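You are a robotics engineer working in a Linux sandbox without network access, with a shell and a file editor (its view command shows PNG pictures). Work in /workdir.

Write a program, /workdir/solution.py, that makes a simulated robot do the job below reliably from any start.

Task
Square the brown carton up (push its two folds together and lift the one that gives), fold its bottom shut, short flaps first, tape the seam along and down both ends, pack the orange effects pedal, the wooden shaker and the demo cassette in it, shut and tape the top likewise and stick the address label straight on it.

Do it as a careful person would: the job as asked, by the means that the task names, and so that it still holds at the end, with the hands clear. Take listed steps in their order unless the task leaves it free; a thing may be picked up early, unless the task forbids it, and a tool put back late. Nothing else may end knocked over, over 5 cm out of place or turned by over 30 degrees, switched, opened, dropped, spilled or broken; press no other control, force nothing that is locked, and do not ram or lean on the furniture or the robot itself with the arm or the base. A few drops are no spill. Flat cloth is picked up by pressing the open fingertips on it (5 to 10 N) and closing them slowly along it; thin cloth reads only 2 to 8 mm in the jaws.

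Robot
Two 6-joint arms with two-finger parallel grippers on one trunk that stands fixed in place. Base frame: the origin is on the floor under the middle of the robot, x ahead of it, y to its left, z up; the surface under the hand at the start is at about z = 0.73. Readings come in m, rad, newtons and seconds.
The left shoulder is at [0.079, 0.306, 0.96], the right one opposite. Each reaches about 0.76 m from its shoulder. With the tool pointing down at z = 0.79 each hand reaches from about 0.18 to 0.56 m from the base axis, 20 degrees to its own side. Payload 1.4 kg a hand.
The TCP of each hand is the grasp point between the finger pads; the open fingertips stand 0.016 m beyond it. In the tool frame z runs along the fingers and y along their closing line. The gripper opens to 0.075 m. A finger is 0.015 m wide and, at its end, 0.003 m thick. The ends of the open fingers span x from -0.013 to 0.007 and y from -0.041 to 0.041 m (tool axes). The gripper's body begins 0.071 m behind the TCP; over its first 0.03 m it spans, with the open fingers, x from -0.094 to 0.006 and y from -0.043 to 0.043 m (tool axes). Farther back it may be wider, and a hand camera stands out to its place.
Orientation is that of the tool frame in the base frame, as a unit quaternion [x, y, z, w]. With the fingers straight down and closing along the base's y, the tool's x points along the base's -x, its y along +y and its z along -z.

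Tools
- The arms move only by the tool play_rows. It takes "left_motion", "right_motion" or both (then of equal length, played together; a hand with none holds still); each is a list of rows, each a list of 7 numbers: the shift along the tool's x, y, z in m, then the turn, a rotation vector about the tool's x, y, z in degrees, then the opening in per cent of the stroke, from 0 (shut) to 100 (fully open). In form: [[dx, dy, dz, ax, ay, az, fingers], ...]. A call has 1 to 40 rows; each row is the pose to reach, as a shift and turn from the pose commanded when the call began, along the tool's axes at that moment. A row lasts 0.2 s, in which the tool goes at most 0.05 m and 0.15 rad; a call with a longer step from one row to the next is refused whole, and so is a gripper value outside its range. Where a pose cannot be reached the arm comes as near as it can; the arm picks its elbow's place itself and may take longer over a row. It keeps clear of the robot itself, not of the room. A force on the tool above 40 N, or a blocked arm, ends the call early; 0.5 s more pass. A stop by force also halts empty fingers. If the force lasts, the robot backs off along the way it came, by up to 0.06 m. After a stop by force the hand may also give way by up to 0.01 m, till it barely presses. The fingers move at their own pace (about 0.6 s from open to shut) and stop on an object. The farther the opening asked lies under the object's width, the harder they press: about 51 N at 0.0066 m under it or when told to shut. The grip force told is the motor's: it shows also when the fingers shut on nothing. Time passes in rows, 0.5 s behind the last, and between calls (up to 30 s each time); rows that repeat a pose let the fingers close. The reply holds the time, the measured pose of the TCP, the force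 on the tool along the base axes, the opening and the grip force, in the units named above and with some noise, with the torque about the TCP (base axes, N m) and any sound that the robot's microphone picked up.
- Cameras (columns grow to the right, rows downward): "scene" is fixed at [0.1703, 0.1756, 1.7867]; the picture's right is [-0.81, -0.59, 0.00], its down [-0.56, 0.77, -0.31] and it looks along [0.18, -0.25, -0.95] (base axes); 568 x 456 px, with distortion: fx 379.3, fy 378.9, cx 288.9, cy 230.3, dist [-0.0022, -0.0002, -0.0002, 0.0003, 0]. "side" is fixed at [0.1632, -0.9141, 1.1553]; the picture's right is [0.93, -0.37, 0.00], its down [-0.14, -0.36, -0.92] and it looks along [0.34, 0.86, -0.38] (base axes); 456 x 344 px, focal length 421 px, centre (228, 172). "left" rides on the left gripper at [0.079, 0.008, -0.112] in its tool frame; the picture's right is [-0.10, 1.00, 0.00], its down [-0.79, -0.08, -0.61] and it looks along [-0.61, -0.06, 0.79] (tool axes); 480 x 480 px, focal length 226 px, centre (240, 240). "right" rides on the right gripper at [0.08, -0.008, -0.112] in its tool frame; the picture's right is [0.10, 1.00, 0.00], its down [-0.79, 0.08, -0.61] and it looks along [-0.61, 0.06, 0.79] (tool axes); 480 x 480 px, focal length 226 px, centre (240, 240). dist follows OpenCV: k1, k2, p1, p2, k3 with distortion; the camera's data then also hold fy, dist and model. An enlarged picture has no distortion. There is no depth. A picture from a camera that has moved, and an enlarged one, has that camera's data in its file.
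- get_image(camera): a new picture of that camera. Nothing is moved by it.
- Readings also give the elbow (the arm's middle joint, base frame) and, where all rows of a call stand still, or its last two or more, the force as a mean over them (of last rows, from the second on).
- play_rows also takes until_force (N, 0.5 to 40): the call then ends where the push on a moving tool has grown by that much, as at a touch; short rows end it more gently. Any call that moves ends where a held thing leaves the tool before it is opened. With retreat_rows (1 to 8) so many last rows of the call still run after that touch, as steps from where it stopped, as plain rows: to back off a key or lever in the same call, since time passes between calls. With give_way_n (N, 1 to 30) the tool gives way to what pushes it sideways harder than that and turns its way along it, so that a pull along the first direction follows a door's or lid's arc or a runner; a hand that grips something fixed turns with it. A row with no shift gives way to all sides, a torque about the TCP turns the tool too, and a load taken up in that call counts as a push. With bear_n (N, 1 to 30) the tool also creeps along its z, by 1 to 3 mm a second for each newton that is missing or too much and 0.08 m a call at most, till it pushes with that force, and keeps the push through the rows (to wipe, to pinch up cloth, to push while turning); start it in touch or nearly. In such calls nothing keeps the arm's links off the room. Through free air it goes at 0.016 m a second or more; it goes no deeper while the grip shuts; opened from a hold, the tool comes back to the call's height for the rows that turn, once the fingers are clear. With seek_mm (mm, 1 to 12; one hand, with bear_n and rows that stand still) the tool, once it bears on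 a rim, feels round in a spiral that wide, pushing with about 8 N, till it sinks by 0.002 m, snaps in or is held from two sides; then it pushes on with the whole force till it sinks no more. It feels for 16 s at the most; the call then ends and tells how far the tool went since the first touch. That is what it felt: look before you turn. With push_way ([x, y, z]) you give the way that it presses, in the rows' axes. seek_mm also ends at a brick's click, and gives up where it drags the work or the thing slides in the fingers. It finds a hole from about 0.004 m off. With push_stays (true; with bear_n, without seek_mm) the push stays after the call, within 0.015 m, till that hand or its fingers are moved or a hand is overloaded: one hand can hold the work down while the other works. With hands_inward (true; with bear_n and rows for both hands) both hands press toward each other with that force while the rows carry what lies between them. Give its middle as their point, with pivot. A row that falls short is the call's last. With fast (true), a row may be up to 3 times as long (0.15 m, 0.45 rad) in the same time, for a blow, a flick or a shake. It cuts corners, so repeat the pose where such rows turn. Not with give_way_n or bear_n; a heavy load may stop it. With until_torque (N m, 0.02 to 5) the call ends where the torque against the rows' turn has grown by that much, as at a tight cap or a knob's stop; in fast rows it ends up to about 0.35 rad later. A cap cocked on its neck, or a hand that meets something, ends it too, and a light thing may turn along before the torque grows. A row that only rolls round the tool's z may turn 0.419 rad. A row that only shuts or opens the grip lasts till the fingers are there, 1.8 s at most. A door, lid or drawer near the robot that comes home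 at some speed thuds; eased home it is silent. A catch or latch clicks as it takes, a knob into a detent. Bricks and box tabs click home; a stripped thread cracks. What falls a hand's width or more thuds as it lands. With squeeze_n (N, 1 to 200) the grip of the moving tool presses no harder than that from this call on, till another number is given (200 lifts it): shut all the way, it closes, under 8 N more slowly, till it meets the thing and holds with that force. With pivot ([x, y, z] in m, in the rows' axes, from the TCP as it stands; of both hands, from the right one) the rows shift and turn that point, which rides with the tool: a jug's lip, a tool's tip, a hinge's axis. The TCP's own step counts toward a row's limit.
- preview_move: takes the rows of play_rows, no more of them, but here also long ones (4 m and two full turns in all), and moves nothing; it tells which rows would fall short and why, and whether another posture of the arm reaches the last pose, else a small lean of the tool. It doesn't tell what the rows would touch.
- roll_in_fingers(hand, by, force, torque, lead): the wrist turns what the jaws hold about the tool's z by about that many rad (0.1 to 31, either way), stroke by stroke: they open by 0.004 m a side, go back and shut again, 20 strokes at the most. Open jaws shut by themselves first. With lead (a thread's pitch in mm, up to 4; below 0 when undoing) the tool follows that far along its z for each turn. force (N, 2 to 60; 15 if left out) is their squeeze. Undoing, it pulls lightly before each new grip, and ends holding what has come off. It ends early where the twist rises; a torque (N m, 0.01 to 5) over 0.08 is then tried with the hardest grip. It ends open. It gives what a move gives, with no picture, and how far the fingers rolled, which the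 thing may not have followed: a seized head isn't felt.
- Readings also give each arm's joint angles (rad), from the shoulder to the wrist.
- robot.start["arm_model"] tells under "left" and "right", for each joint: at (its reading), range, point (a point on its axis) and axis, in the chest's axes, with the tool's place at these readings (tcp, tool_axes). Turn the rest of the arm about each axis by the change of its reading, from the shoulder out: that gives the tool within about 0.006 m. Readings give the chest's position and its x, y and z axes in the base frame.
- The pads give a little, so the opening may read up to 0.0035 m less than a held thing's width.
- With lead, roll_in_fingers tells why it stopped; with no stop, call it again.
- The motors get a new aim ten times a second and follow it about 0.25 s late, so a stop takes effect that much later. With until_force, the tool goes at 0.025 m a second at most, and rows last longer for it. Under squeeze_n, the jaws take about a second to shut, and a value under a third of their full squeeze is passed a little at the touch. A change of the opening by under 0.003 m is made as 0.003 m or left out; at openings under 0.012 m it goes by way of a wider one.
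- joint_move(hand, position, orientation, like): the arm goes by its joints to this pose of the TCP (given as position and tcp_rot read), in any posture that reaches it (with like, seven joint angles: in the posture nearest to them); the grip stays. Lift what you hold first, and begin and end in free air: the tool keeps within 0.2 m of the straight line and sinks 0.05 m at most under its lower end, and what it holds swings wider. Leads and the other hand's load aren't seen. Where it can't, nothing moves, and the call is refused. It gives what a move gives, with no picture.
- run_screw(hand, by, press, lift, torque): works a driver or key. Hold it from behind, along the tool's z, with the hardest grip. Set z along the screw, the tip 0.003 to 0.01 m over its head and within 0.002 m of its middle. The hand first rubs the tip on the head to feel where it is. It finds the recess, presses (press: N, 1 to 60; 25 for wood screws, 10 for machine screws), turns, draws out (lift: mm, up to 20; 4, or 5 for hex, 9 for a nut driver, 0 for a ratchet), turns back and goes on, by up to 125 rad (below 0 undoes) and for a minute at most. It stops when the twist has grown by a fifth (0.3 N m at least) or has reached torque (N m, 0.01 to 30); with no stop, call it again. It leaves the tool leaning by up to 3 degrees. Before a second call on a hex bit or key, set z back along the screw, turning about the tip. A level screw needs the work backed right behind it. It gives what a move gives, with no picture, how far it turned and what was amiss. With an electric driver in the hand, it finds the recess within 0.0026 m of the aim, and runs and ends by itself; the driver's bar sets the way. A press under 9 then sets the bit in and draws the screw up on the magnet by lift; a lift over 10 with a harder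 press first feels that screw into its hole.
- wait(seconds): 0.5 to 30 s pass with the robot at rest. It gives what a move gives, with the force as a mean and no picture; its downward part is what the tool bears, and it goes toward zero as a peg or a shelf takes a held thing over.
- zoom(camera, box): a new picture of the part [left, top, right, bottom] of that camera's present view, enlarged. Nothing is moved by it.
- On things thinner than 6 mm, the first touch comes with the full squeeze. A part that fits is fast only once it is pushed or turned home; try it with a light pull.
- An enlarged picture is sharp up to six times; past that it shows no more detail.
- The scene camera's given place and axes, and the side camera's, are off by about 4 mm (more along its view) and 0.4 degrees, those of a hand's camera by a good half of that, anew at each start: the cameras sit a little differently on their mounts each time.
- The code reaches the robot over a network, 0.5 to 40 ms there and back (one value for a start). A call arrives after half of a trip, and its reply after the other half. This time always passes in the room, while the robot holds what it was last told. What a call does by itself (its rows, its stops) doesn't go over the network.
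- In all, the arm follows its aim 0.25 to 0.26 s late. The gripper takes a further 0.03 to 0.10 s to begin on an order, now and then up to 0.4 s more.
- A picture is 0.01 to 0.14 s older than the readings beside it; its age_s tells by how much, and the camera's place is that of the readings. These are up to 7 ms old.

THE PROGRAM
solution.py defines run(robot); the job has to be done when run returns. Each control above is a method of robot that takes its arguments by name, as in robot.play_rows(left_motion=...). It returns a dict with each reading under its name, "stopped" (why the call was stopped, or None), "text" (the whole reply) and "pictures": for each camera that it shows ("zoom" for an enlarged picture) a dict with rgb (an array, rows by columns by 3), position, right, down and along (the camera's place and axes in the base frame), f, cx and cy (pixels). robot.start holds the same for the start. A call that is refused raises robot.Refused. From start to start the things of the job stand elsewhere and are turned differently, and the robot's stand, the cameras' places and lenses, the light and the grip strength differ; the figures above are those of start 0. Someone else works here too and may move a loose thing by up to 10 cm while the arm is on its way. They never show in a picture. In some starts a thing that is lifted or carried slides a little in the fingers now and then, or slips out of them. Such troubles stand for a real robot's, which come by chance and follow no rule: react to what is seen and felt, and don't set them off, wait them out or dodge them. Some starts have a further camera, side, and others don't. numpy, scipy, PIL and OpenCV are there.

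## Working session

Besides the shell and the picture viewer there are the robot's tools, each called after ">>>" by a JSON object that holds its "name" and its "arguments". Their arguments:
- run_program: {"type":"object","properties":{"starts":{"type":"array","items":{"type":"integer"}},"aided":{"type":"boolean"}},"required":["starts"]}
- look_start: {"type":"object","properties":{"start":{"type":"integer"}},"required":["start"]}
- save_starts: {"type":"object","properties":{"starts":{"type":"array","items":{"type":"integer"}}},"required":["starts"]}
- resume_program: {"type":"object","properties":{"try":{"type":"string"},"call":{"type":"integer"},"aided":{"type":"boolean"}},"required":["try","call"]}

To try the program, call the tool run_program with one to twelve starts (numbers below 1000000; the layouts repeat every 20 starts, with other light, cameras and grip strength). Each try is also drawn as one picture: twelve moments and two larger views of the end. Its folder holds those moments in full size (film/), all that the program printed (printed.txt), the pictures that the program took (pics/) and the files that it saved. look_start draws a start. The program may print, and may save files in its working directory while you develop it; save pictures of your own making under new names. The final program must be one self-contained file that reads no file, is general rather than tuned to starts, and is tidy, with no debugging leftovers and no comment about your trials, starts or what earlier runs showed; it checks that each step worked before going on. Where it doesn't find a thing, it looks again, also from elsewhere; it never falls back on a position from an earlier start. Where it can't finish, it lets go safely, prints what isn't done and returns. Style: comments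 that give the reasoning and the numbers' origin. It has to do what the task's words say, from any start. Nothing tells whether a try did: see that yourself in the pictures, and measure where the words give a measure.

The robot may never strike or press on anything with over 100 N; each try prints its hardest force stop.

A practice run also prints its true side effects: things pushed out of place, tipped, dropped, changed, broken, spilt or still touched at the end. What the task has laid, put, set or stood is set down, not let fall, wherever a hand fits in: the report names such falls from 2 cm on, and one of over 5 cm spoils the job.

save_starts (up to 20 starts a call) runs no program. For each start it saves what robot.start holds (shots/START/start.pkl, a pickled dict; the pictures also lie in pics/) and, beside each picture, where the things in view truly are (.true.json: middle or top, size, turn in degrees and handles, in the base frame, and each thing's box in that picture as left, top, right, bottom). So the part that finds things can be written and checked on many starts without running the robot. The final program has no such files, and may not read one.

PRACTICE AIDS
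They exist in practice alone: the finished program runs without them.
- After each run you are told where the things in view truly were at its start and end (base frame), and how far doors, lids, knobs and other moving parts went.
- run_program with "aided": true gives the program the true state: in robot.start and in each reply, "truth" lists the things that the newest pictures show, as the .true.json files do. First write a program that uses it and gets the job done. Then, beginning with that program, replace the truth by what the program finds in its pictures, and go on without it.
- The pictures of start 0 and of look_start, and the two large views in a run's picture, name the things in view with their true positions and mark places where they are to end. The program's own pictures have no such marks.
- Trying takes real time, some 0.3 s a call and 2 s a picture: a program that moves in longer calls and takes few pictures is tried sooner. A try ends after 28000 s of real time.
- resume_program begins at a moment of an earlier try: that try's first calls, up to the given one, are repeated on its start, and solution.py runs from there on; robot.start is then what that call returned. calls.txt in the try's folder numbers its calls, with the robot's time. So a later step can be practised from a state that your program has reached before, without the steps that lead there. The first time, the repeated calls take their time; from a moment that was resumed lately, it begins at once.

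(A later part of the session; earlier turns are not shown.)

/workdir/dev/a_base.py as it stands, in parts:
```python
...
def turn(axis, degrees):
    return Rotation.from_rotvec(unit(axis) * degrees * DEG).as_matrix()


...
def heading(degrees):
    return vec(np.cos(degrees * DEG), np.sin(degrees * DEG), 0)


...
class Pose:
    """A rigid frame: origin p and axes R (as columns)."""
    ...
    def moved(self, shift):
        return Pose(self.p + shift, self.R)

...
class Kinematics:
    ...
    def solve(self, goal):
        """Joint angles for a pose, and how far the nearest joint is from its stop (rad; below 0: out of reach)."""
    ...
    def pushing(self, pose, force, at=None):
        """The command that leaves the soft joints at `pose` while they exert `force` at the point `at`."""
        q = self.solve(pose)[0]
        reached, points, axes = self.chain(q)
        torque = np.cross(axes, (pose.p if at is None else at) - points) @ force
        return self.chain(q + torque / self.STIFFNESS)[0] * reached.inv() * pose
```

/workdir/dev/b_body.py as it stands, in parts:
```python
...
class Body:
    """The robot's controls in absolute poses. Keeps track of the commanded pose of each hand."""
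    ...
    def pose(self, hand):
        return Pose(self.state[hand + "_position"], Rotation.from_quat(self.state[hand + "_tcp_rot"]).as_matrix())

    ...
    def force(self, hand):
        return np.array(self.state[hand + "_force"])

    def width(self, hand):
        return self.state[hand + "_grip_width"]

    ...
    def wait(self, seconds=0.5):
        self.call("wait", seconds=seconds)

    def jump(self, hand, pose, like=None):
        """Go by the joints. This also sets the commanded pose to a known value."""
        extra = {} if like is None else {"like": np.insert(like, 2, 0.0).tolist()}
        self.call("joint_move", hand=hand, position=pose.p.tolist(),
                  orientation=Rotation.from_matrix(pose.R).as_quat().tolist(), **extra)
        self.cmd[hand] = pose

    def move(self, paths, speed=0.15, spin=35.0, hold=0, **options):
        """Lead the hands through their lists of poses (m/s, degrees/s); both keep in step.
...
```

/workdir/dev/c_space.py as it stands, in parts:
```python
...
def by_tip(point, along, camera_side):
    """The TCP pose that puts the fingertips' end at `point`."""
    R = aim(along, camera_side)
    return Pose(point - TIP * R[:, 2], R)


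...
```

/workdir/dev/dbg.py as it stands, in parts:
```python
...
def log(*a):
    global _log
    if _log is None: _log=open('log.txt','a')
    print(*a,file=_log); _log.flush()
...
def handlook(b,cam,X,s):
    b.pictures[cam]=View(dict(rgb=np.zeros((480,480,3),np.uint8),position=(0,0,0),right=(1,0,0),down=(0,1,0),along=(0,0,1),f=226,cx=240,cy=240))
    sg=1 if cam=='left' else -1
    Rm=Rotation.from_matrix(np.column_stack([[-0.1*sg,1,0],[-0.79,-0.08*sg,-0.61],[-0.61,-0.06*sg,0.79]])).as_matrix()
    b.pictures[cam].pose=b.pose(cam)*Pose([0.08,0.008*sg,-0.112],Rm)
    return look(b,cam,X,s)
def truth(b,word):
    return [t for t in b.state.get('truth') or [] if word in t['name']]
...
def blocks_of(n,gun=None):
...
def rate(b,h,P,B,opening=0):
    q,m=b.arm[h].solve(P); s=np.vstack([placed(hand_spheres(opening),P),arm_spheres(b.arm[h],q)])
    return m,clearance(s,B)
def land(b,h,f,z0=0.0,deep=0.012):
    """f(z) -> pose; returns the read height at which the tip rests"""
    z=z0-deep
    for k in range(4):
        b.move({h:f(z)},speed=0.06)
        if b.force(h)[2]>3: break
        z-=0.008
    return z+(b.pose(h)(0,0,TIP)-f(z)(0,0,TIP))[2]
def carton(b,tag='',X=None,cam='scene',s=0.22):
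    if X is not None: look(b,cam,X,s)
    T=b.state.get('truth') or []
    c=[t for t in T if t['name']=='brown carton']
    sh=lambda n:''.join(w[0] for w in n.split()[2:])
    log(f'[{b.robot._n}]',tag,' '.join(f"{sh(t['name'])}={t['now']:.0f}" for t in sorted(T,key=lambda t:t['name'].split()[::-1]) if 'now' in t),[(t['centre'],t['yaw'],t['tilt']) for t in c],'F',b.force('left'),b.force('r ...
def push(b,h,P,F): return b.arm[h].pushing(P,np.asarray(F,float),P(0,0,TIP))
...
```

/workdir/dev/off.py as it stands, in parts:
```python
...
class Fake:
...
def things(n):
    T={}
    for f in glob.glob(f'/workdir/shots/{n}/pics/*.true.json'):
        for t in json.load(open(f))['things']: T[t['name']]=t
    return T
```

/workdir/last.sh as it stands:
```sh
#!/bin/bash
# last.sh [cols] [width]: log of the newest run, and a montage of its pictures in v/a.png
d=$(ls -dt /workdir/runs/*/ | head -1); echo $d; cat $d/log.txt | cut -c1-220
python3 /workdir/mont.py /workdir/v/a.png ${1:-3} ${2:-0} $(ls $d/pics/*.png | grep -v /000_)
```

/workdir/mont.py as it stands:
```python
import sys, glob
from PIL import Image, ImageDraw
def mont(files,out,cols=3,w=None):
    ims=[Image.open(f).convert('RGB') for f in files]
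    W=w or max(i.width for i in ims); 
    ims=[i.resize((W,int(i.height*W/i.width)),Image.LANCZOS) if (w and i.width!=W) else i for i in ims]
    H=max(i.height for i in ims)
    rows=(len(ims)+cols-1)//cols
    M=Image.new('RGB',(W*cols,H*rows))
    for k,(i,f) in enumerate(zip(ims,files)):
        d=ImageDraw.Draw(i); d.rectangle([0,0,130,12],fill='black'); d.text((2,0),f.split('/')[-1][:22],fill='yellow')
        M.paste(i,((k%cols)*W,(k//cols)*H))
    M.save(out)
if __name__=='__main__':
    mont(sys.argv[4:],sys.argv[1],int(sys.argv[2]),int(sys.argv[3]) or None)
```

```bash
cd /workdir; ./last.sh 4 450 | tail -n +5 | sed 's/[a-z][bt]f=-\?0 //g'
```

```text
0.014557786421907859 -0.002244386077608452
25 [25.6  0.8 15. ] [ 1.4 -1.3  2.8]
33 [27.7 -0.7 13.9] [-1.1  2.4  3.5]
41 [28.8 -1.1 13. ] [-1.1  3.4  4. ]
49 [33.5 -1.1 13. ] [-0.8  2.   1.7]
57 [39.7 -1.1 12.9] [-1.4  4.   2.6]
65 [43.6 -1.2 12.6] [0.2 3.9 3.6]
73 [50.2 -1.1 12.5] [0.4 3.6 3.6]
81 [59.2 -0.7  9.3] [0.  3.2 0.8]
[17] slot bw=178 lw=2 rw=2 [([0.396, -0.054, 0.732], -96.0, 0)] F [0.  3.2 0.8] [-0.2 -2.2  5.1]
[54.8  1.1  3.9] [ 1.1 -2.4 11.6]
[21] wall 1.5 bw=178 lw=2 rw=2 [([0.396, -0.051, 0.732], -95.0, 0)] F [ 1.  -0.7 12.7] [ 0.9 -3.1 -2.1]
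     [2.1, 2.1] [ 0.3281 -0.3053  0.7439] [ 0.32   -0.1265  0.7588]
[23] wall 3 bw=178 lw=2 rw=2 [([0.396, -0.051, 0.732], -95.0, 0)] F [ 0.1 -1.3 12.4] [ 0.2 -3.  -4.4]
     [2.2, 2.2] [ 0.3275 -0.3046  0.7446] [ 0.3195 -0.1261  0.7586]
[25] wall 4.5 bw=178 lw=2 rw=2 [([0.396, -0.05, 0.732], -95.0, 0)] F [ 1.6 -0.6 11.9] [ 0.4 -3.8 -1.2]
     [2.2, 2.2] [ 0.3253 -0.3033  0.7508] [ 0.3193 -0.125   0.7583]
[27] wall 6 bw=178 lw=2 rw=2 [([0.396, -0.049, 0.732], -95.0, 0)] F [ 0.8  0.  11.8] [-0.4 -3.6 -1.2]
     [2.2, 2.2] [ 0.3251 -0.3033  0.753 ] [ 0.3193 -0.1248  0.7583]
[29] wall 8 bw=178 lw=2 rw=2 [([0.396, -0.049, 0.732], -95.0, 0)] F [ 1.7 -1.3 11.4] [-0.6 -0.3 -0.6]
     [2.2, 2.2] [ 0.3255 -0.2891  0.7637] [ 0.3193 -0.1248  0.7583]
[31] wall 10 bw=178 lw=2 rw=2 [([0.396, -0.049, 0.732], -95.0, 0)] F [ 0.4 -1.7 10.9] [-0.5 -0.5  0.4]
     [2.2, 2.2] [ 0.324  -0.2882  0.7688] [ 0.3192 -0.1248  0.7583]
[33] wall 6 bw=178 lw=2 rw=2 [([0.396, -0.049, 0.732], -95.0, 0)] F [ 0.2 -1.4 11.5] [ 0.6 -0.6  0.3]
     [2.2, 2.2] [ 0.326  -0.2881  0.7619] [ 0.3192 -0.1248  0.7583]
[35] wall 3 bw=178 lw=2 rw=2 [([0.396, -0.049, 0.732], -95.0, 0)] F [ 1.6 -1.4 12.2] [ 0.6 -0.7  2.1]
     [2.0, 2.0] [ 0.3261 -0.2888  0.7552] [ 0.3192 -0.1248  0.7583]
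[37] wall 0 bw=178 lw=2 rw=2 [([0.396, -0.049, 0.733], -95.0, 1)] F [ 0.3 -1.9 12.6] [-1.6 -1.5  6.3]
     [2.0, 2.0] [ 0.3259 -0.2879  0.7524] [ 0.3193 -0.1249  0.7591]
```

```bash
cd /workdir
cat > dev/x_sq.py <<'E'
from dbg import *
def run(robot):
    b=Body(robot)
    C=Pose([0.375,-0.185,0.73],turn(UP,-90)); u,v,_=C.R.T
    B=blocks_of(9,Pose([0.424,-0.571,0.759],turn(UP,10)))
    V=-0.085
    def L(x,z): return by_tip(C(x,V,z),u*1.0-UP+v*0.05,-v)
    def R(x,z): return by_tip(C(x,V,z),-u*1.0-UP+v*0.05,-v)
    log(np.round([rate(b,'left',L(-0.12,0.0),B),rate(b,'right',R(0.275,0.0),B),rate(b,'right',R(0.275,0.08),B),rate(b,'right',b.arm['right'].pushing(R(0.25,0),-30*u),B),rate(b,'left',b.arm['left'].pushing(L(-0.11,0),30*u),B)],3))
    if not hasattr(robot,'joint_move'): return
    b.jump('left',L(-0.122,0.08)); b.jump('right',R(0.275,0.08))
    b.move({'left':[0,L(-0.122,0.02)],'right':[6/0.75,R(0.275,0.025)]},hold=4)
    zl=land(b,'left',lambda z:L(-0.122,z),0.003); zr=land(b,'right',lambda z:R(0.275,z),0.004); log(zl,zr,b.width('right'))
    go=lambda F,x,dz,dn: b.move({'left':push(b,'left',L(-0.108,zl),1.0*F*u-UP*(2+0.1*F)),'right':push(b,'right',R(x,zr+dz),-F*u-UP*dn)},speed=0.04,spin=15,hold=2)
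    go(5,0.258,0,2); go(10,0.258,0,1)
    carton(b,'F10',C(0.25,V,0.0),'side',0.05); handlook(b,'right',C(0.255,V,0.005),0.025); handlook(b,'left',C(-0.105,V,0.005),0.025)
    for F in (10,13,16,19,22,25,28,31,34):
        go(F,0.258,0.008,-0.5); log(np.round(b.cmd['right'].gap(b.pose('right')),3),np.round(b.cmd['left'].gap(b.pose('left')),3))
        carton(b,f'lift {F}',C(0.07,0,0.05),'side')
        a=[t['now'] for t in truth(b,'t wall')][0]; log('   ',a,b.pose('right').p,b.pose('left').p)
        if a>4:
            go(6,0.255,0.04,-1)
            carton(b,f'lift2',C(0.07,0,0.05),'side')
            break
        if abs(b.force('right')[1])<4: break
if __name__=='__main__':
    from off import Fake
    import dbg; dbg.log=log=print; run(Fake(9))
E
cd dev; python3 x_sq.py | cut -c1-300
```

```text
[[0.895 0.016]
 [0.329 0.016]
 [0.138 0.058]
 [0.038 0.027]
 [0.776 0.062]]
```

>>> {"name": "run_program", "arguments": {"starts": [9], "aided": true}}

```text
start 9: the program ran to its end; ended at 16 s after 16 calls; force stops 0; side effects: pk carton left bottom is still touched; pk carton back bottom is still touched; pk carton right bottom is still touched; pk carton front bottom is still touched; picture: runs/024_start9/film.png
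truly, at the start (base frame, m): brown carton middle [0.375, -0.185, 0.732], turned -90.0 degrees; orange effects pedal middle [0.564, -0.095, 0.749], turned -102.0 degrees; brown carton inside top [0.33, -0.185, 0.808], turned -90.0 degrees; wooden shaker middle [0.364, 0.108, 0.748], turned -13.0 degrees; demo cassette middle [0.565, -0.26, 0.765], turned -88.0 degrees; address label middle [0.5, 0.055, 0.805], turned -90.0 degrees; woofer middle [0.315, 0.365, 0.759], turned -90.0 degrees; brass thumb nut middle [0.295, 0.463, 0.737], turned -90.0 degrees; brass thumb nut middle [0.35, 0.463, 0.737], turned -90.0 degrees; woofer ring middle [0.315, 0.245, 0.735], turned -90.0 degrees; plywood frame middle [0.49, 0.385, 0.742], turned 0.0 degrees; brown carton left bottom flap middle [0.29, -0.155, 0.738], turned to 0.0 degrees (shut 90.0, open 0.0); brown carton front bottom flap middle [0.286, -0.185, 0.732], turned to 0.0 degrees (shut 90.0, open 0.0); brown carton left wall middle [0.375, -0.155, 0.738], turned to 2.0 degrees (shut 90.0, open 0.0); brown carton back bottom flap middle [0.286, -0.335, 0.741], turned to 0.0 degrees (shut 90.0, open 0.0); brown carton back wall middle [0.375, -0.335, 0.741], turned to 178.0 degrees (shut 90.0, open 0.0)
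truly, at the end (base frame, m): brown carton middle [0.376, -0.182, 0.741], turned -91.0 degrees; orange effects pedal middle [0.564, -0.095, 0.749], turned -102.0 degrees; brown carton inside top [0.331, -0.175, 0.817], turned -91.0 degrees; wooden shaker middle [0.364, 0.108, 0.748], turned -13.0 degrees; demo cassette middle [0.565, -0.26, 0.765], turned -88.0 degrees; address label middle [0.5, 0.055, 0.805], turned -90.0 degrees; brown carton left bottom flap middle [0.291, -0.149, 0.751], turned to -0.1 degrees (shut 90.0, open 0.0); brown carton right bottom flap middle [0.289, -0.359, 0.765], turned to -0.2 degrees (shut 90.0, open 0.0); brown carton front bottom flap middle [0.287, -0.181, 0.741], turned to -0.2 degrees (shut 90.0, open 0.0); brown carton left wall middle [0.376, -0.15, 0.751], turned to 6.8 degrees (shut 90.0, open 0.0); brown carton back bottom flap middle [0.285, -0.327, 0.775], turned to -0.3 degrees (shut 90.0, open 0.0); brown carton right wall middle [0.374, -0.36, 0.765], turned to 6.8 degrees (shut 90.0, open 0.0); brown carton back wall middle [0.374, -0.328, 0.775], turned to 173.2 degrees (shut 90.0, open 0.0); brown carton left top flap middle [0.461, -0.151, 0.751], turned to 0.0 degrees (shut 90.0, open 0.0); brown carton right top flap middle [0.458, -0.361, 0.765], turned to -0.0 degrees (shut 90.0, open 0.0); red tape gun middle [0.424, -0.571, 0.759], turned 10.0 degrees
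truly, parts that move: brown carton left bottom flap turns from 90 (shut) to 0 (open) degrees: 0 at the start, -0.1 to 0 on the way, -0.1 at the end; brown carton front bottom flap turns from 90 (shut) to 0 (open) degrees: 0 at the start, -0.2 to 0 on the way, -0.2 at the end; brown carton left wall turns from 90 (shut) to 0 (open) degrees: 2 at the start, 2 to 6.8 on the way, 6.8 at the end; brown carton back bottom flap turns from 90 (shut) to 0 (open) degrees: 0 at the start, -0.3 to 0 on the way, -0.3 at the end; brown carton back wall turns from 90 (shut) to 0 (open) degrees: 178 at the start, 173.2 to 178 on the way, 173.2 at the end; brown carton left top flap turns from 90 (shut) to 0 (open) degrees: 0 at the start, 0 to 0 on the way, 0 at the end; brown carton front top flap turns from 90 (shut) to 0 (open) degrees: 0 at the start, 0 to 0 on the way, 0 at the end; brown carton right bottom flap turns from 90 (shut) to 0 (open) degrees: -0 at the start, -0.2 to -0 on the way, -0.2 at the end
```

```bash
cd /workdir; ./last.sh 4 450 | tail -n +7 | sed 's/[a-z][bt]f=-\?0 //g'
```

```text
0.0071727110979464895 0.004525042766679095 0.0055
[9] F10 bw=178 lw=2 rw=2 [([0.376, -0.182, 0.732], -90.0, 0)] F [0.2 7.8 1.6] [-0.1 -7.3  0.3]
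[0.038 0.169] [0.029 0.103]
[13] lift 10 bw=176 lw=4 rw=4 [([0.376, -0.182, 0.733], -90.0, 1)] F [0.  8.7 1.9] [-0.1 -7.8 -0.9]
    3.7 [ 0.2855 -0.4425  0.7565] [ 0.2907 -0.0702  0.7518]
[0.049 0.229] [0.043 0.15 ]
[15] lift 13 bw=173 lw=7 rw=7 [([0.376, -0.182, 0.732], -90.0, 0)] F [ 1.2 10.5  1.6] [  0.3 -10.6   0.3]
    6.7 [ 0.2856 -0.4415  0.7597] [ 0.2908 -0.0707  0.7522]
[17] lift2 bw=173 lw=7 rw=7 [([0.376, -0.182, 0.741], -91.0, 5)] F [-0.9  3.9  2.1] [ 0.5 -3.1  0.3]
```

View /workdir/v/a.png

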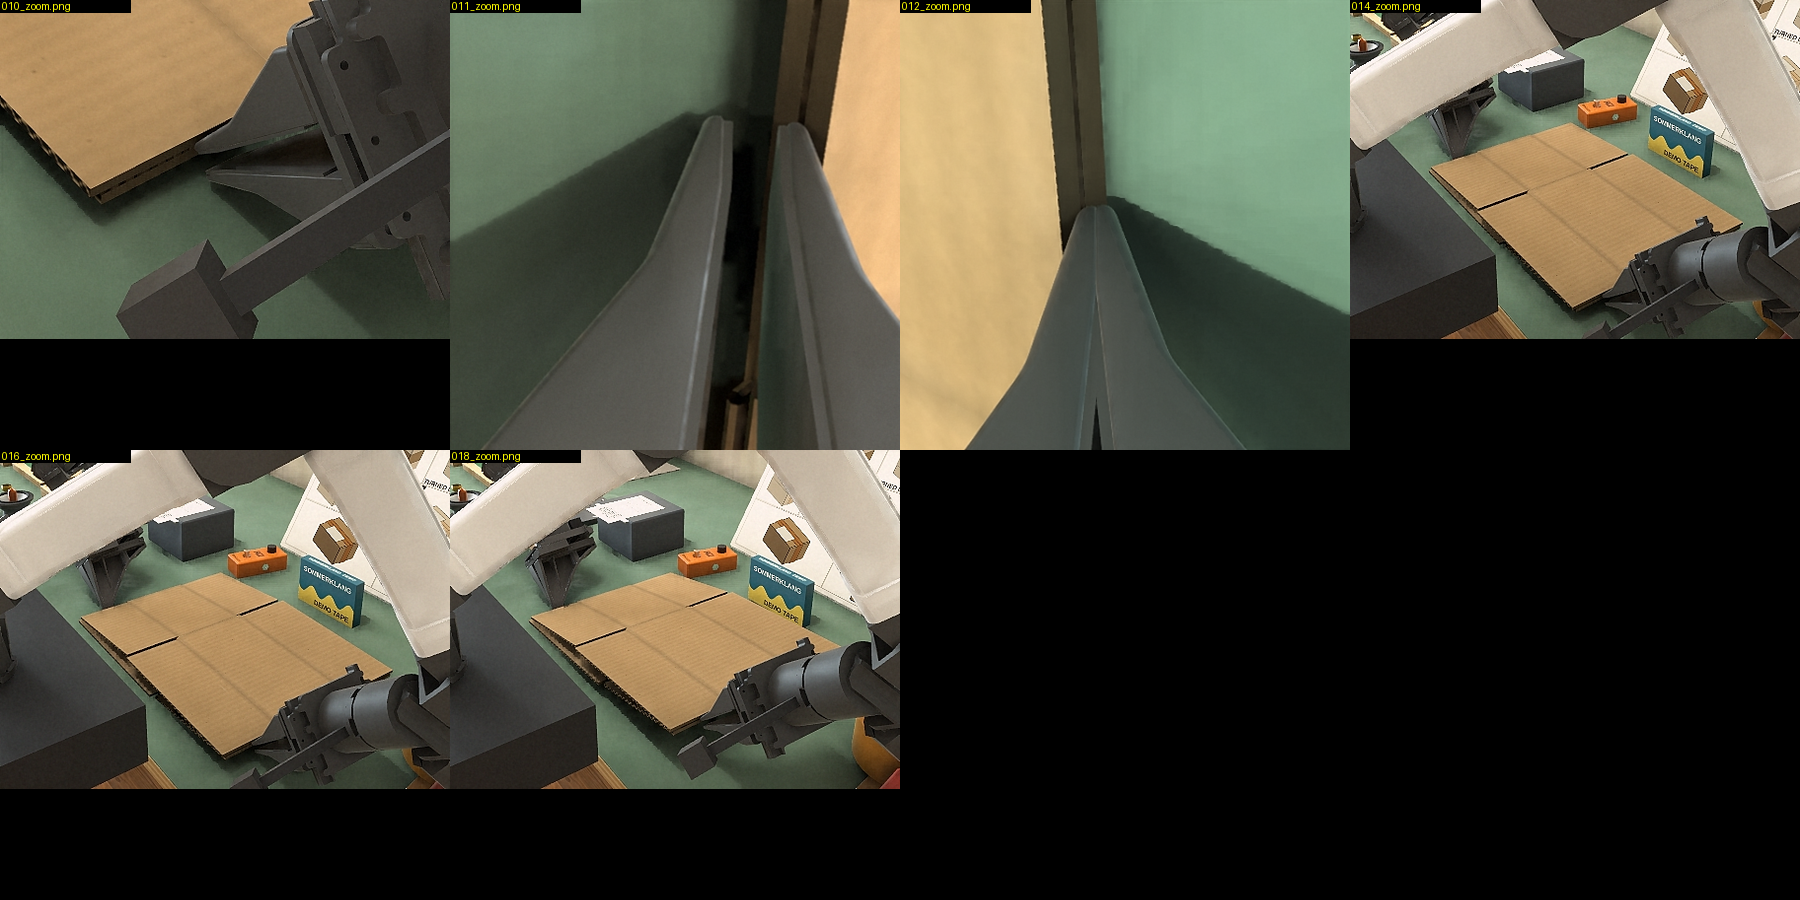

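```bash
cd /workdir
cat > dev/x_sq.py <<'E'
from dbg import *
def run(robot):
    b=Body(robot)
    C=Pose([0.375,-0.185,0.73],turn(UP,-90)); u,v,_=C.R.T
    B=blocks_of(9,Pose([0.424,-0.571,0.759],turn(UP,10)))
    V=-0.035
    def L(x,z): return by_tip(C(x,V,z),u*1.0-UP+v*0.35,-v)
    def R(x,z,k=0): return by_tip(C(x,V,z),-u*(1.0-0.3*k)-UP+v*(0.45+0.2*k),-v)
    arc=lambda a,dz=0:R(0.105+0.15*np.cos(a*DEG),dz+0.15*np.sin(a*DEG),min(a/60,1))
    log(np.round([rate(b,'left',L(-0.12,0.0),B),rate(b,'right',R(0.275,0.0),B),rate(b,'right',R(0.275,0.08),B)]+[rate(b,'right',arc(a),B) for a in (30,60,90,120)],3).tolist())
    if not hasattr(robot,'joint_move'): return
    b.jump('left',L(-0.122,0.08)); b.jump('right',R(0.275,0.08))
    b.move({'left':[0,L(-0.122,0.02)],'right':[6/0.75,R(0.275,0.025)]},hold=4)
    zl=land(b,'left',lambda z:L(-0.122,z),0.003); zr=land(b,'right',lambda z:R(0.275,z),0.004); log(zl,zr,b.width('right'))
    go=lambda F,P,dn,a=0: b.move({'left':push(b,'left',L(-0.108,zl),1.0*F*u-UP*(2+0.1*F)),'right':push(b,'right',P,-F*(u*np.cos(a*DEG*0.42)+UP*np.sin(a*DEG*0.42))-UP*dn)},speed=0.04,spin=15,hold=2)
    go(5,R(0.258,zr),2); go(10,R(0.258,zr),1)
    carton(b,'F10',C(0.25,V,0.0),'side',0.05); handlook(b,'right',C(0.255,V,0.005),0.025); handlook(b,'left',C(-0.105,V,0.005),0.025)
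    for F in (10,13,16,19,22):
        go(F,R(0.258,zr+0.008),-0.5)
        carton(b,f'lift {F}',C(0.07,0,0.05),'side')
        a=[t['now'] for t in truth(b,'t wall')][0]; log('   ',a,b.pose('right').p,b.pose('left').p)
        if a>4: break
    else: return
    M=C(0.03,0,0.08)
    for a,F in ((10,9),(20,6),(30,4),(45,2.5),(60,2),(75,1.5),(90,1)):
        go(F,arc(a,zr-0.003),0,a); carton(b,f'arc {a}',M,'side')
    for a in (90,105,120):
        go(1,arc(a,zr-0.003),0,a); carton(b,f'arc {a}',M,'side')
        b.move({'right':b.cmd['right'].moved(0.05*u+0.03*UP)},speed=0.04); carton(b,f'free',M,'side'); b.wait(5); carton(b,f'free',M,'side')
if __name__=='__main__':
    from off import Fake
    import dbg; dbg.log=log=print; run(Fake(9))
E
cd dev; python3 x_sq.py | cut -c1-300
```

```text
[[0.895, 0.016], [0.551, -0.005], [0.348, 0.058], [0.709, 0.069], [0.78, 0.058], [0.682, 0.06], [0.506, 0.051]]
```

```bash
cd /workdir; sed -i 's/V=-0.035/V=-0.04/; s/v\*(0.45+0.2\*k)/v*(0.6+0.05*k)/' dev/x_sq.py; cd dev; python3 x_sq.py | cut -c1-300
```

```text
[[0.876, 0.016], [0.663, 0.01], [0.45, 0.064], [0.737, 0.071], [0.779, 0.054], [0.667, 0.056], [0.488, 0.046]]
```

>>> {"name": "run_program", "arguments": {"starts": [9], "aided": true}}

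```text
start 9: the program ran to its end; ended at 59 s after 47 calls; force stops 0; side effects: none; picture: runs/025_start9/film.png
truly, at the start (base frame, m): brown carton middle [0.375, -0.185, 0.732], turned -90.0 degrees; orange effects pedal middle [0.564, -0.095, 0.749], turned -102.0 degrees; brown carton inside top [0.33, -0.185, 0.808], turned -90.0 degrees; wooden shaker middle [0.364, 0.108, 0.748], turned -13.0 degrees; demo cassette middle [0.565, -0.26, 0.765], turned -88.0 degrees; address label middle [0.5, 0.055, 0.805], turned -90.0 degrees; woofer middle [0.315, 0.365, 0.759], turned -90.0 degrees; brass thumb nut middle [0.295, 0.463, 0.737], turned -90.0 degrees; brass thumb nut middle [0.35, 0.463, 0.737], turned -90.0 degrees; woofer ring middle [0.315, 0.245, 0.735], turned -90.0 degrees; plywood frame middle [0.49, 0.385, 0.742], turned 0.0 degrees; brown carton left bottom flap middle [0.29, -0.155, 0.738], turned to 0.0 degrees (shut 90.0, open 0.0); brown carton front bottom flap middle [0.286, -0.185, 0.732], turned to 0.0 degrees (shut 90.0, open 0.0); brown carton left wall middle [0.375, -0.155, 0.738], turned to 2.0 degrees (shut 90.0, open 0.0); brown carton back bottom flap middle [0.286, -0.335, 0.741], turned to 0.0 degrees (shut 90.0, open 0.0); brown carton back wall middle [0.375, -0.335, 0.741], turned to 178.0 degrees (shut 90.0, open 0.0)
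truly, at the end (base frame, m): brown carton middle [0.384, -0.188, 0.732], turned -94.0 degrees; orange effects pedal middle [0.567, -0.095, 0.749], turned -101.0 degrees; brown carton inside top [0.339, -0.185, 0.808], turned -94.0 degrees; wooden shaker middle [0.364, 0.108, 0.748], turned -13.0 degrees; demo cassette middle [0.565, -0.26, 0.765], turned -88.0 degrees; address label middle [0.5, 0.055, 0.805], turned -90.0 degrees; brown carton left bottom flap middle [0.303, -0.138, 0.777], turned to 0.3 degrees (shut 90.0, open 0.0); brown carton back bottom flap middle [0.286, -0.306, 0.82], turned to 0.0 degrees (shut 90.0, open 0.0); brown carton left wall middle [0.387, -0.145, 0.777], turned to 34.0 degrees (shut 90.0, open 0.0); brown carton back wall middle [0.375, -0.312, 0.82], turned to 146.0 degrees (shut 90.0, open 0.0); brown carton front bottom flap middle [0.295, -0.182, 0.732], turned to 0.3 degrees (shut 90.0, open 0.0); brown carton right bottom flap middle [0.287, -0.35, 0.774], turned to -0.0 degrees (shut 90.0, open 0.0); brown carton right wall middle [0.371, -0.356, 0.774], turned to 34.0 degrees (shut 90.0, open 0.0); brown carton left top flap middle [0.472, -0.151, 0.777], turned to 0.0 degrees (shut 90.0, open 0.0); brown carton back top flap middle [0.463, -0.319, 0.82], turned to 0.0 degrees (shut 90.0, open 0.0); brown carton front top flap middle [0.473, -0.195, 0.732], turned to 0.2 degrees (shut 90.0, open 0.0)
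truly, parts that move: brown carton left bottom flap turns from 90 (shut) to 0 (open) degrees: 0 at the start, 0 to 0.3 on the way, 0.3 at the end; brown carton front bottom flap turns from 90 (shut) to 0 (open) degrees: 0 at the start, 0 to 0.3 on the way, 0.3 at the end; brown carton left wall turns from 90 (shut) to 0 (open) degrees: 2 at the start, 2 to 89 on the way, 34 at the end; brown carton back bottom flap turns from 90 (shut) to 0 (open) degrees: 0 at the start, 0 to 0 on the way, 0 at the end; brown carton back wall turns from 90 (shut) to 0 (open) degrees: 178 at the start, 91.1 to 178 on the way, 146 at the end; brown carton left top flap turns from 90 (shut) to 0 (open) degrees: 0 at the start, 0 to 0 on the way, 0 at the end; brown carton front top flap turns from 90 (shut) to 0 (open) degrees: 0 at the start, 0 to 0.2 on the way, 0.2 at the end; brown carton back top flap turns from 90 (shut) to 0 (open) degrees: 0 at the start, 0 to 0 on the way, 0 at the end
```

```bash
cd /workdir; ./last.sh 6 330 | tail -n +3 | sed 's/[a-z][bt]f=-\?0 //g'
```

```text
0.007360519273927904 0.003386073144994735 0.0055
[10] F10 bw=178 lw=2 rw=2 [([0.374, -0.187, 0.732], -89.0, 0)] F [-0.6  8.6  2.1] [ 0.5 -9.2  0.9]
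[14] lift 10 bw=176 lw=4 rw=4 [([0.374, -0.186, 0.732], -89.0, 0)] F [-0.1  8.1  3.5] [  0.4 -10.   -0.5]
    3.7 [ 0.3284 -0.4504  0.7524] [ 0.3286 -0.0732  0.7525]
[16] lift 13 bw=175 lw=5 rw=5 [([0.374, -0.186, 0.732], -89.0, 0)] F [-0.9 11.3  2.9] [  0.3 -12.4   0.7]
    5.4 [ 0.3277 -0.448   0.754 ] [ 0.3286 -0.0735  0.7529]
[18] arc 10 bw=172 lw=8 rw=8 [([0.374, -0.185, 0.733], -89.0, 1)] F [0.8 7.3 2.5] [-0.6 -9.3  0. ]
[20] arc 20 bw=172 lw=8 rw=8 [([0.375, -0.184, 0.74], -88.0, 4)] F [-0.7  5.1  2.7] [ 0.4 -6.2  0. ]
[22] arc 30 bw=172 lw=8 rw=8 [([0.376, -0.183, 0.746], -88.0, 8)] F [0.5 5.4 4.1] [ 0.4 -5.9  0. ]
[24] arc 45 bw=172 lw=8 rw=8 [([0.378, -0.179, 0.756], -87.0, 14)] F [-1.3  4.9  3.9] [ 0.2 -6.6  1.8]
[26] arc 60 bw=172 lw=8 rw=8 [([0.382, -0.173, 0.765], -85.0, 19)] F [-0.9  5.   5.4] [ 0.4 -8.5  2.7]
[28] arc 75 bw=110 lw=70 rw=70 [([0.388, -0.182, 0.732], -92.0, 0)] F [0.7 2.1 3.5] [ 0.4 -3.   0.3]
[30] arc 90 bw=91 lw=89 rw=89 [([0.386, -0.184, 0.733], -93.0, 1)] F [-0.2  1.4  2.4] [ 0.5 -1.   0.5]
[32] arc 90 bw=91 lw=89 rw=89 [([0.386, -0.184, 0.733], -93.0, 1)] F [0.3 1.4 3.2] [ 0.9 -2.8  0.6]
[34] free bw=146 lw=34 rw=34 [([0.384, -0.188, 0.732], -94.0, 0)] F [0.4 1.1 2.6] [-0.3  0.9 -0.7]
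[36] free bw=146 lw=34 rw=34 [([0.384, -0.188, 0.732], -94.0, 0)] F [-1.   2.2  2.4] [-0.1  0.8 -1.2]
[38] arc 105 bw=146 lw=34 rw=34 [([0.384, -0.188, 0.732], -94.0, 0)] F [-0.2  2.2  2.3] [ 0.5 -0.5  0.6]
[40] free bw=146 lw=34 rw=34 [([0.384, -0.188, 0.732], -94.0, 0)] F [0.5 3.  3.5] [-0.5  0.5 -0.7]
[42] free bw=146 lw=34 rw=34 [([0.384, -0.188, 0.732], -94.0, 0)] F [-0.5  0.2  3.2] [ 0.  -0.1 -0.2]
[44] arc 120 bw=146 lw=34 rw=34 [([0.384, -0.188, 0.732], -94.0, 0)] F [-0.8  1.6  3.3] [ 0.3 -0.8  0.8]
[46] free bw=146 lw=34 rw=34 [([0.384, -0.188, 0.732], -94.0, 0)] F [0.1 2.5 2.2] [-0.6  0.5  0.4]
[48] free bw=146 lw=34 rw=34 [([0.384, -0.188, 0.732], -94.0, 0)] F [-0.3  1.3  4.1] [0.1 1.  0. ]
```

```bash
cd /workdir
cat > dev/y_reach.py <<'E'
from off import *
b=Body(Fake(9))
ROLLER=vec(0.1415,-0.05,0)
def grip(gx,gam):
    return Pose((gx,-0.017,0),aim(vec(np.sin(gam*DEG),0,-np.cos(gam*DEG)),vec(-1,0,0)))
def gun(roller,t,psi):
    x=-(UP*np.cos(psi*DEG)+t*np.sin(psi*DEG)); z=np.cross(UP,t); R=np.column_stack([x,np.cross(z,x),z])
    return Pose(roller-R@ROLLER,R)
if __name__=='__main__':
  t=vec(0,1,0); print(gun(vec(0,0,0),t,0).R)
  for h in ('right','left'):
   for gam in (-20,0,20,40):
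    G=grip(-0.055,gam); res=[]
    for hd in range(0,360,15):
        t=heading(hd); best=(-9,)
        for cx in (0.33,0.38,0.43,0.48):
            for cy in (-0.3,-0.22,-0.14,-0.06,0.0):
                m=9
                for top in (0.905,0.835):
                    c=vec(cx,cy,top)
                    for s,dz,psi in ((-0.12,-0.05,-15),(-0.11,0.01,-10),(0,0.012,20),(0.11,0.01,60),(0.12,-0.06,60),(0.12,-0.06,25)):
                        m=min(m,b.arm[h].solve(gun(c+t*s+UP*dz,t,psi)*G)[1])
                best=max(best,(round(m,2),cx,cy))
        if best[0]>0: res.append((hd,*map(float,best)))
    print(h,gam,res)
E
cd dev; python3 y_reach.py; python3 - <<'E'
from off import *
b=Body(Fake(9)); print(b.arm['right'].low,b.arm['right'].high,b.arm['right'].upper,b.arm['right'].fore,b.arm['right'].link,b.arm['right'].wrist,b.arm['right'].offset)
E
```

```text
[[-0.  0. -1.]
 [-0. -1.  0.]
 [-1.  0.  0.]]
right -20 []
right 0 []
right 20 []
right 40 []
left -20 []
left 0 []
left 20 []
left 40 []
[-2.5831 -1.5359  0.0349 -1.5359  0.0349 -2.0595] [3.0194 2.0595 3.0543 1.5359 3.1067 2.0595] 0.2640453370162025 0.2522563973420694 0.07391462607253672 [-0.0441 -0.     -0.1663] 0.019968475154603062
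```

```bash
cd /workdir/dev; cat > y_reach2.py <<'E'
from y_reach import *
import itertools
def path(c,t): return [gun(c+t*s+UP*dz,t,psi) for s,dz,psi in ((-0.12,-0.05,0),(-0.11,0.01,0),(0,0.012,30),(0.11,0.01,55),(0.12,-0.06,55),(0.12,-0.06,25))]
for flip in (0,1):
 for h in ('right','left'):
  for top in (0.835,0.905):
   res=[]
   for gam in (-30,-15,0,15,30,45):
    G=grip(-0.05,gam)
    if flip: G=G*Pose(R=turn(UP,180))
    best=(-9,)
    for hd,cx,cy in itertools.product(range(0,360,10),(0.33,0.38,0.43,0.48),(-0.3,-0.22,-0.14,-0.06,0.02)):
        m=9
        for P in path(vec(cx,cy,top),heading(hd)):
            m=min(m,b.arm[h].solve(P*G)[1])
            if m<best[0]: break
        best=max(best,(round(float(m),2),hd,cx,cy))
    res.append((gam,*best))
   print('flip' if flip else 'nat',h,top,res)
E
python3 y_reach2.py
```

```text
nat right 0.835 [(-30, -0.76, 140, 0.48, 0.02), (-15, -0.75, 160, 0.38, 0.02), (0, -0.85, 340, 0.33, -0.14), (15, 0.01, 200, 0.33, -0.06), (30, -0.09, 160, 0.33, -0.22), (45, -0.21, 180, 0.33, -0.14)]
nat right 0.905 [(-30, -0.73, 150, 0.33, 0.02), (-15, -0.58, 170, 0.48, 0.02), (0, -1.05, 150, 0.33, -0.3), (15, -0.1, 180, 0.38, -0.14), (30, -0.14, 180, 0.38, 0.02), (45, -0.39, 180, 0.38, -0.06)]
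nat left 0.835 [(-30, -0.68, 0, 0.48, -0.14), (-15, -0.68, 340, 0.38, -0.14), (0, -1.08, 350, 0.48, 0.02), (15, -0.14, 110, 0.33, 0.02), (30, -0.29, 90, 0.38, -0.06), (45, -0.28, 340, 0.33, -0.14)]
nat left 0.905 [(-30, -0.61, 340, 0.33, -0.22), (-15, -0.61, 330, 0.48, -0.22), (0, -1.08, 350, 0.48, 0.02), (15, -0.18, 100, 0.33, 0.02), (30, -0.18, 100, 0.33, 0.02), (45, -0.4, 320, 0.48, 0.02)]
flip right 0.835 [(-30, -0.4, 130, 0.48, 0.02), (-15, -0.01, 130, 0.48, 0.02), (0, 0.48, 120, 0.48, 0.02), (15, 0.66, 160, 0.38, 0.02), (30, 0.63, 160, 0.38, 0.02), (45, 0.46, 160, 0.38, -0.06)]
flip right 0.905 [(-30, -0.2, 170, 0.48, -0.06), (-15, 0.24, 130, 0.48, 0.02), (0, 0.75, 140, 0.38, 0.02), (15, 0.8, 140, 0.48, 0.02), (30, 0.56, 130, 0.48, -0.14), (45, 0.4, 150, 0.33, 0.02)]
flip left 0.835 [(-30, 0.14, 30, 0.38, -0.3), (-15, 0.44, 60, 0.33, -0.22), (0, 0.7, 60, 0.43, -0.14), (15, 0.78, 350, 0.43, -0.22), (30, 0.66, 80, 0.43, 0.02), (45, 0.45, 70, 0.43, 0.02)]
flip left 0.905 [(-30, 0.27, 30, 0.38, -0.3), (-15, 0.59, 40, 0.48, -0.22), (0, 0.78, 60, 0.48, -0.06), (15, 0.81, 340, 0.33, -0.3), (30, 0.56, 330, 0.33, -0.3), (45, 0.4, 60, 0.38, 0.02)]
```

```bash
cd /workdir/dev
python3 - <<'E'
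from off import *
for n in range(20):
    T=things(n); s=f'{n:2d}'
    for k,sh in (('brown carton inside','I'),('brown carton','C'),('address label','L'),('red tape gun','G'),('demo cassette','K'),('orange effects pedal','P'),('wooden shaker','S'),('woofer ring','W')):
        if k in T:
            t=T[k]; p=t.get('centre',t.get('top'))
            if sh=='I':
                p=np.array(p)+0.045*heading(t['yaw']+90); sh='C'
            elif sh=='C': continue
            s+=f" {sh} {p[0]*1000:3.0f} {p[1]*1000:4.0f} {t['yaw']:4.0f} |"
        elif sh!='C': s+=f" {sh} {'?':13s} |"
    print(s)
E
```

```text
 0 C 436 -218  -69 | L 600   52  -88 | G ?             | K 648 -266  -70 | P 396  -19   48 | S 445   92  -69 | W 365  245  -90 |
 1 C 369 -126  -85 | L 591  115  -70 | G ?             | K 591  -90 -116 | P 484   63    8 | S 323  118   21 | W 365  295  -90 |
 2 C 336 -112  -70 | L 527  138 -113 | G ?             | K 562 -156  -78 | P 331   83  110 | S 355  195  -46 | W 315  345  -90 |
 3 C 425 -185  -90 | L 582   65  -83 | G ?             | K 610 -137  -70 | P 465   59   99 | S 466  -27  109 | W ?             |
 4 C 398  -48  -96 | L 576  176 -105 | G 442 -421   16 | K 584  -83 -125 | P 445  140   12 | S 326  231  129 | W 365  345  -90 |
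 5 C 475  -85  -90 | L 600  155  -90 | G ?             | K 665 -160  -88 | P 336  144  178 | S 465  149 -112 | W 415  345  -90 |
 6 C 387 -152 -118 | L 473   94 -119 | G 432 -489   20 | K 560 -266  -91 | P 282   41 -116 | S 301  171  129 | W ?             |
 7 C 394 -221  -76 | L 493   63  -69 | G ?             | K 588 -193  -73 | P 253  -33  -16 | S 369   50   47 | W 315  245  -90 |
 8 C 375  -85  -90 | L 500  155  -90 | G ?             | K 565 -160  -88 | P 306   97 -114 | S 576   -5  108 | W 315  345  -90 |
 9 C 375 -185  -90 | L 500   55  -90 | G ?             | K 565 -260  -88 | P 564  -95 -102 | S 364  108  -13 | W 315  245  -90 |
10 C 399 -132  -78 | L 630   71  -78 | G ?             | K 706  -99 -105 | P 405   43 -101 | S 478  159  162 | W 415  295  -90 |
11 C 322 -175 -111 | L 483   16 -101 | G ?             | K 503 -174  -85 | P 229   46   14 | S 363   65  113 | W ?             |
12 C 479   -9 -123 | L 646  128 -152 | G 267 -332  -45 | K 530 -227 -114 | P 617 -136   33 | S 561  253  -28 | W ?             |
13 C 274 -116  -71 | L 455  132  -78 | G 397 -500    0 | K 518 -237  -68 | P 520  -47 -163 | S 259  141  177 | W ?             |
14 C 329 -182  -80 | L 479   37  -77 | G ?             | K 527 -177  -92 | P 265   -7  -65 | S 383   45   15 | W ?             |
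15 C 399  -54  -85 | L 577  193 -112 | G ?             | K 649 -130 -113 | P 462  120  -93 | S 320  118 -128 | W 365  345  -90 |
16 C 292 -272  -58 | L 468  -37  -97 | G ?             | K 511 -192  -98 | P 363   24  142 | S 200   25    0 | W 265  195  -90 |
17 C 375 -135  -90 | L 500  105  -90 | G ?             | K 565 -210  -88 | P 347   56  -94 | S 286  142   99 | W 315  295  -90 |
18 C 452  -67  -86 | L 570  192  -88 | G ?             | K 617    0  -92 | P 393  119  -84 | S 456  195   97 | W 365  395  -90 |
19 C 399  -96  -94 | L 523  140  -98 | G ?             | K 596  -96  -84 | P 338   73  -87 | S 393  157   61 | W ?             |
```

```bash
cd /workdir; for d in runs/00[5-9]* runs/01[0-2]*; do echo $d $(ls $d | tr '\n' ' ') $(ls $d/pics/*.png | wc -l); done; cat dev/x_gunlook.py; ls runs/005_start4/pics runs/006_start4/pics | grep png
```

```text
runs/005_start4 calls.txt film film.png log.txt pics printed.txt solution.py 12
runs/006_start4 film film.png pics printed.txt solution.py 4
runs/007_start4 film film.png log.txt pics printed.txt solution.py 4
runs/008_start4 calls.txt film film.png log.txt pics printed.txt side0.pkl side100.pkl solution.py top0.pkl top100.pkl 8
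runs/009_start9 calls.txt film film.png log.txt pics printed.txt solution.py 4
runs/010_start9 calls.txt film film.png log.txt pics printed.txt solution.py 12
runs/011_start9 calls.txt film film.png log.txt pics printed.txt solution.py 11
runs/012_start17 calls.txt film film.png log.txt pics printed.txt rec.pkl solution.py 4
from dbg import *
def run(robot):
    b=Body(robot)
    G=Pose([0.442,-0.421,0.759],turn(UP,16))
    H=np.array([0.357,-0.463,0.759])
    look(b,'scene',G(0.125,0,0),0.05)
    look(b,'scene',G(0,0,0),0.17); log(truth(b,'gun'))
    look(b,'side',G(0.125,0,0),0.05)
    R=aim(-UP,-heading(16))
    g=Pose(H+0.03*heading(16),R)
    b.jump('right',g.moved(0.1*UP)); st(b,'right')
    b.picture('right')
    b.move({'right':[g,0]},speed=0.08,hold=4); st(b,'right','grasp')
    b.picture('right')
    b.move({'right':g.moved(0.15*UP)},speed=0.08,hold=3); st(b,'right','lift')
    b.picture('right')
    look(b,'side',G(0,0,0.15),0.2); log(truth(b,'gun'))
    look(b,'scene',G(0,0,0.15),0.2); log(truth(b,'gun'))
000_left.png
000_right.png
000_scene.png
000_side.png
001_zoom.png
002_zoom.png
003_zoom.png
005_right.png
007_right.png
010_right.png
011_zoom.png
012_zoom.png
000_left.png
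000_right.png
000_scene.png
000_side.png
```

```bash
cd /workdir; p=runs/005_start4/pics; python3 mont.py v/a.png 3 560 $p/001_zoom.png $p/002_zoom.png $p/003_zoom.png
```

```text
(no output)
```

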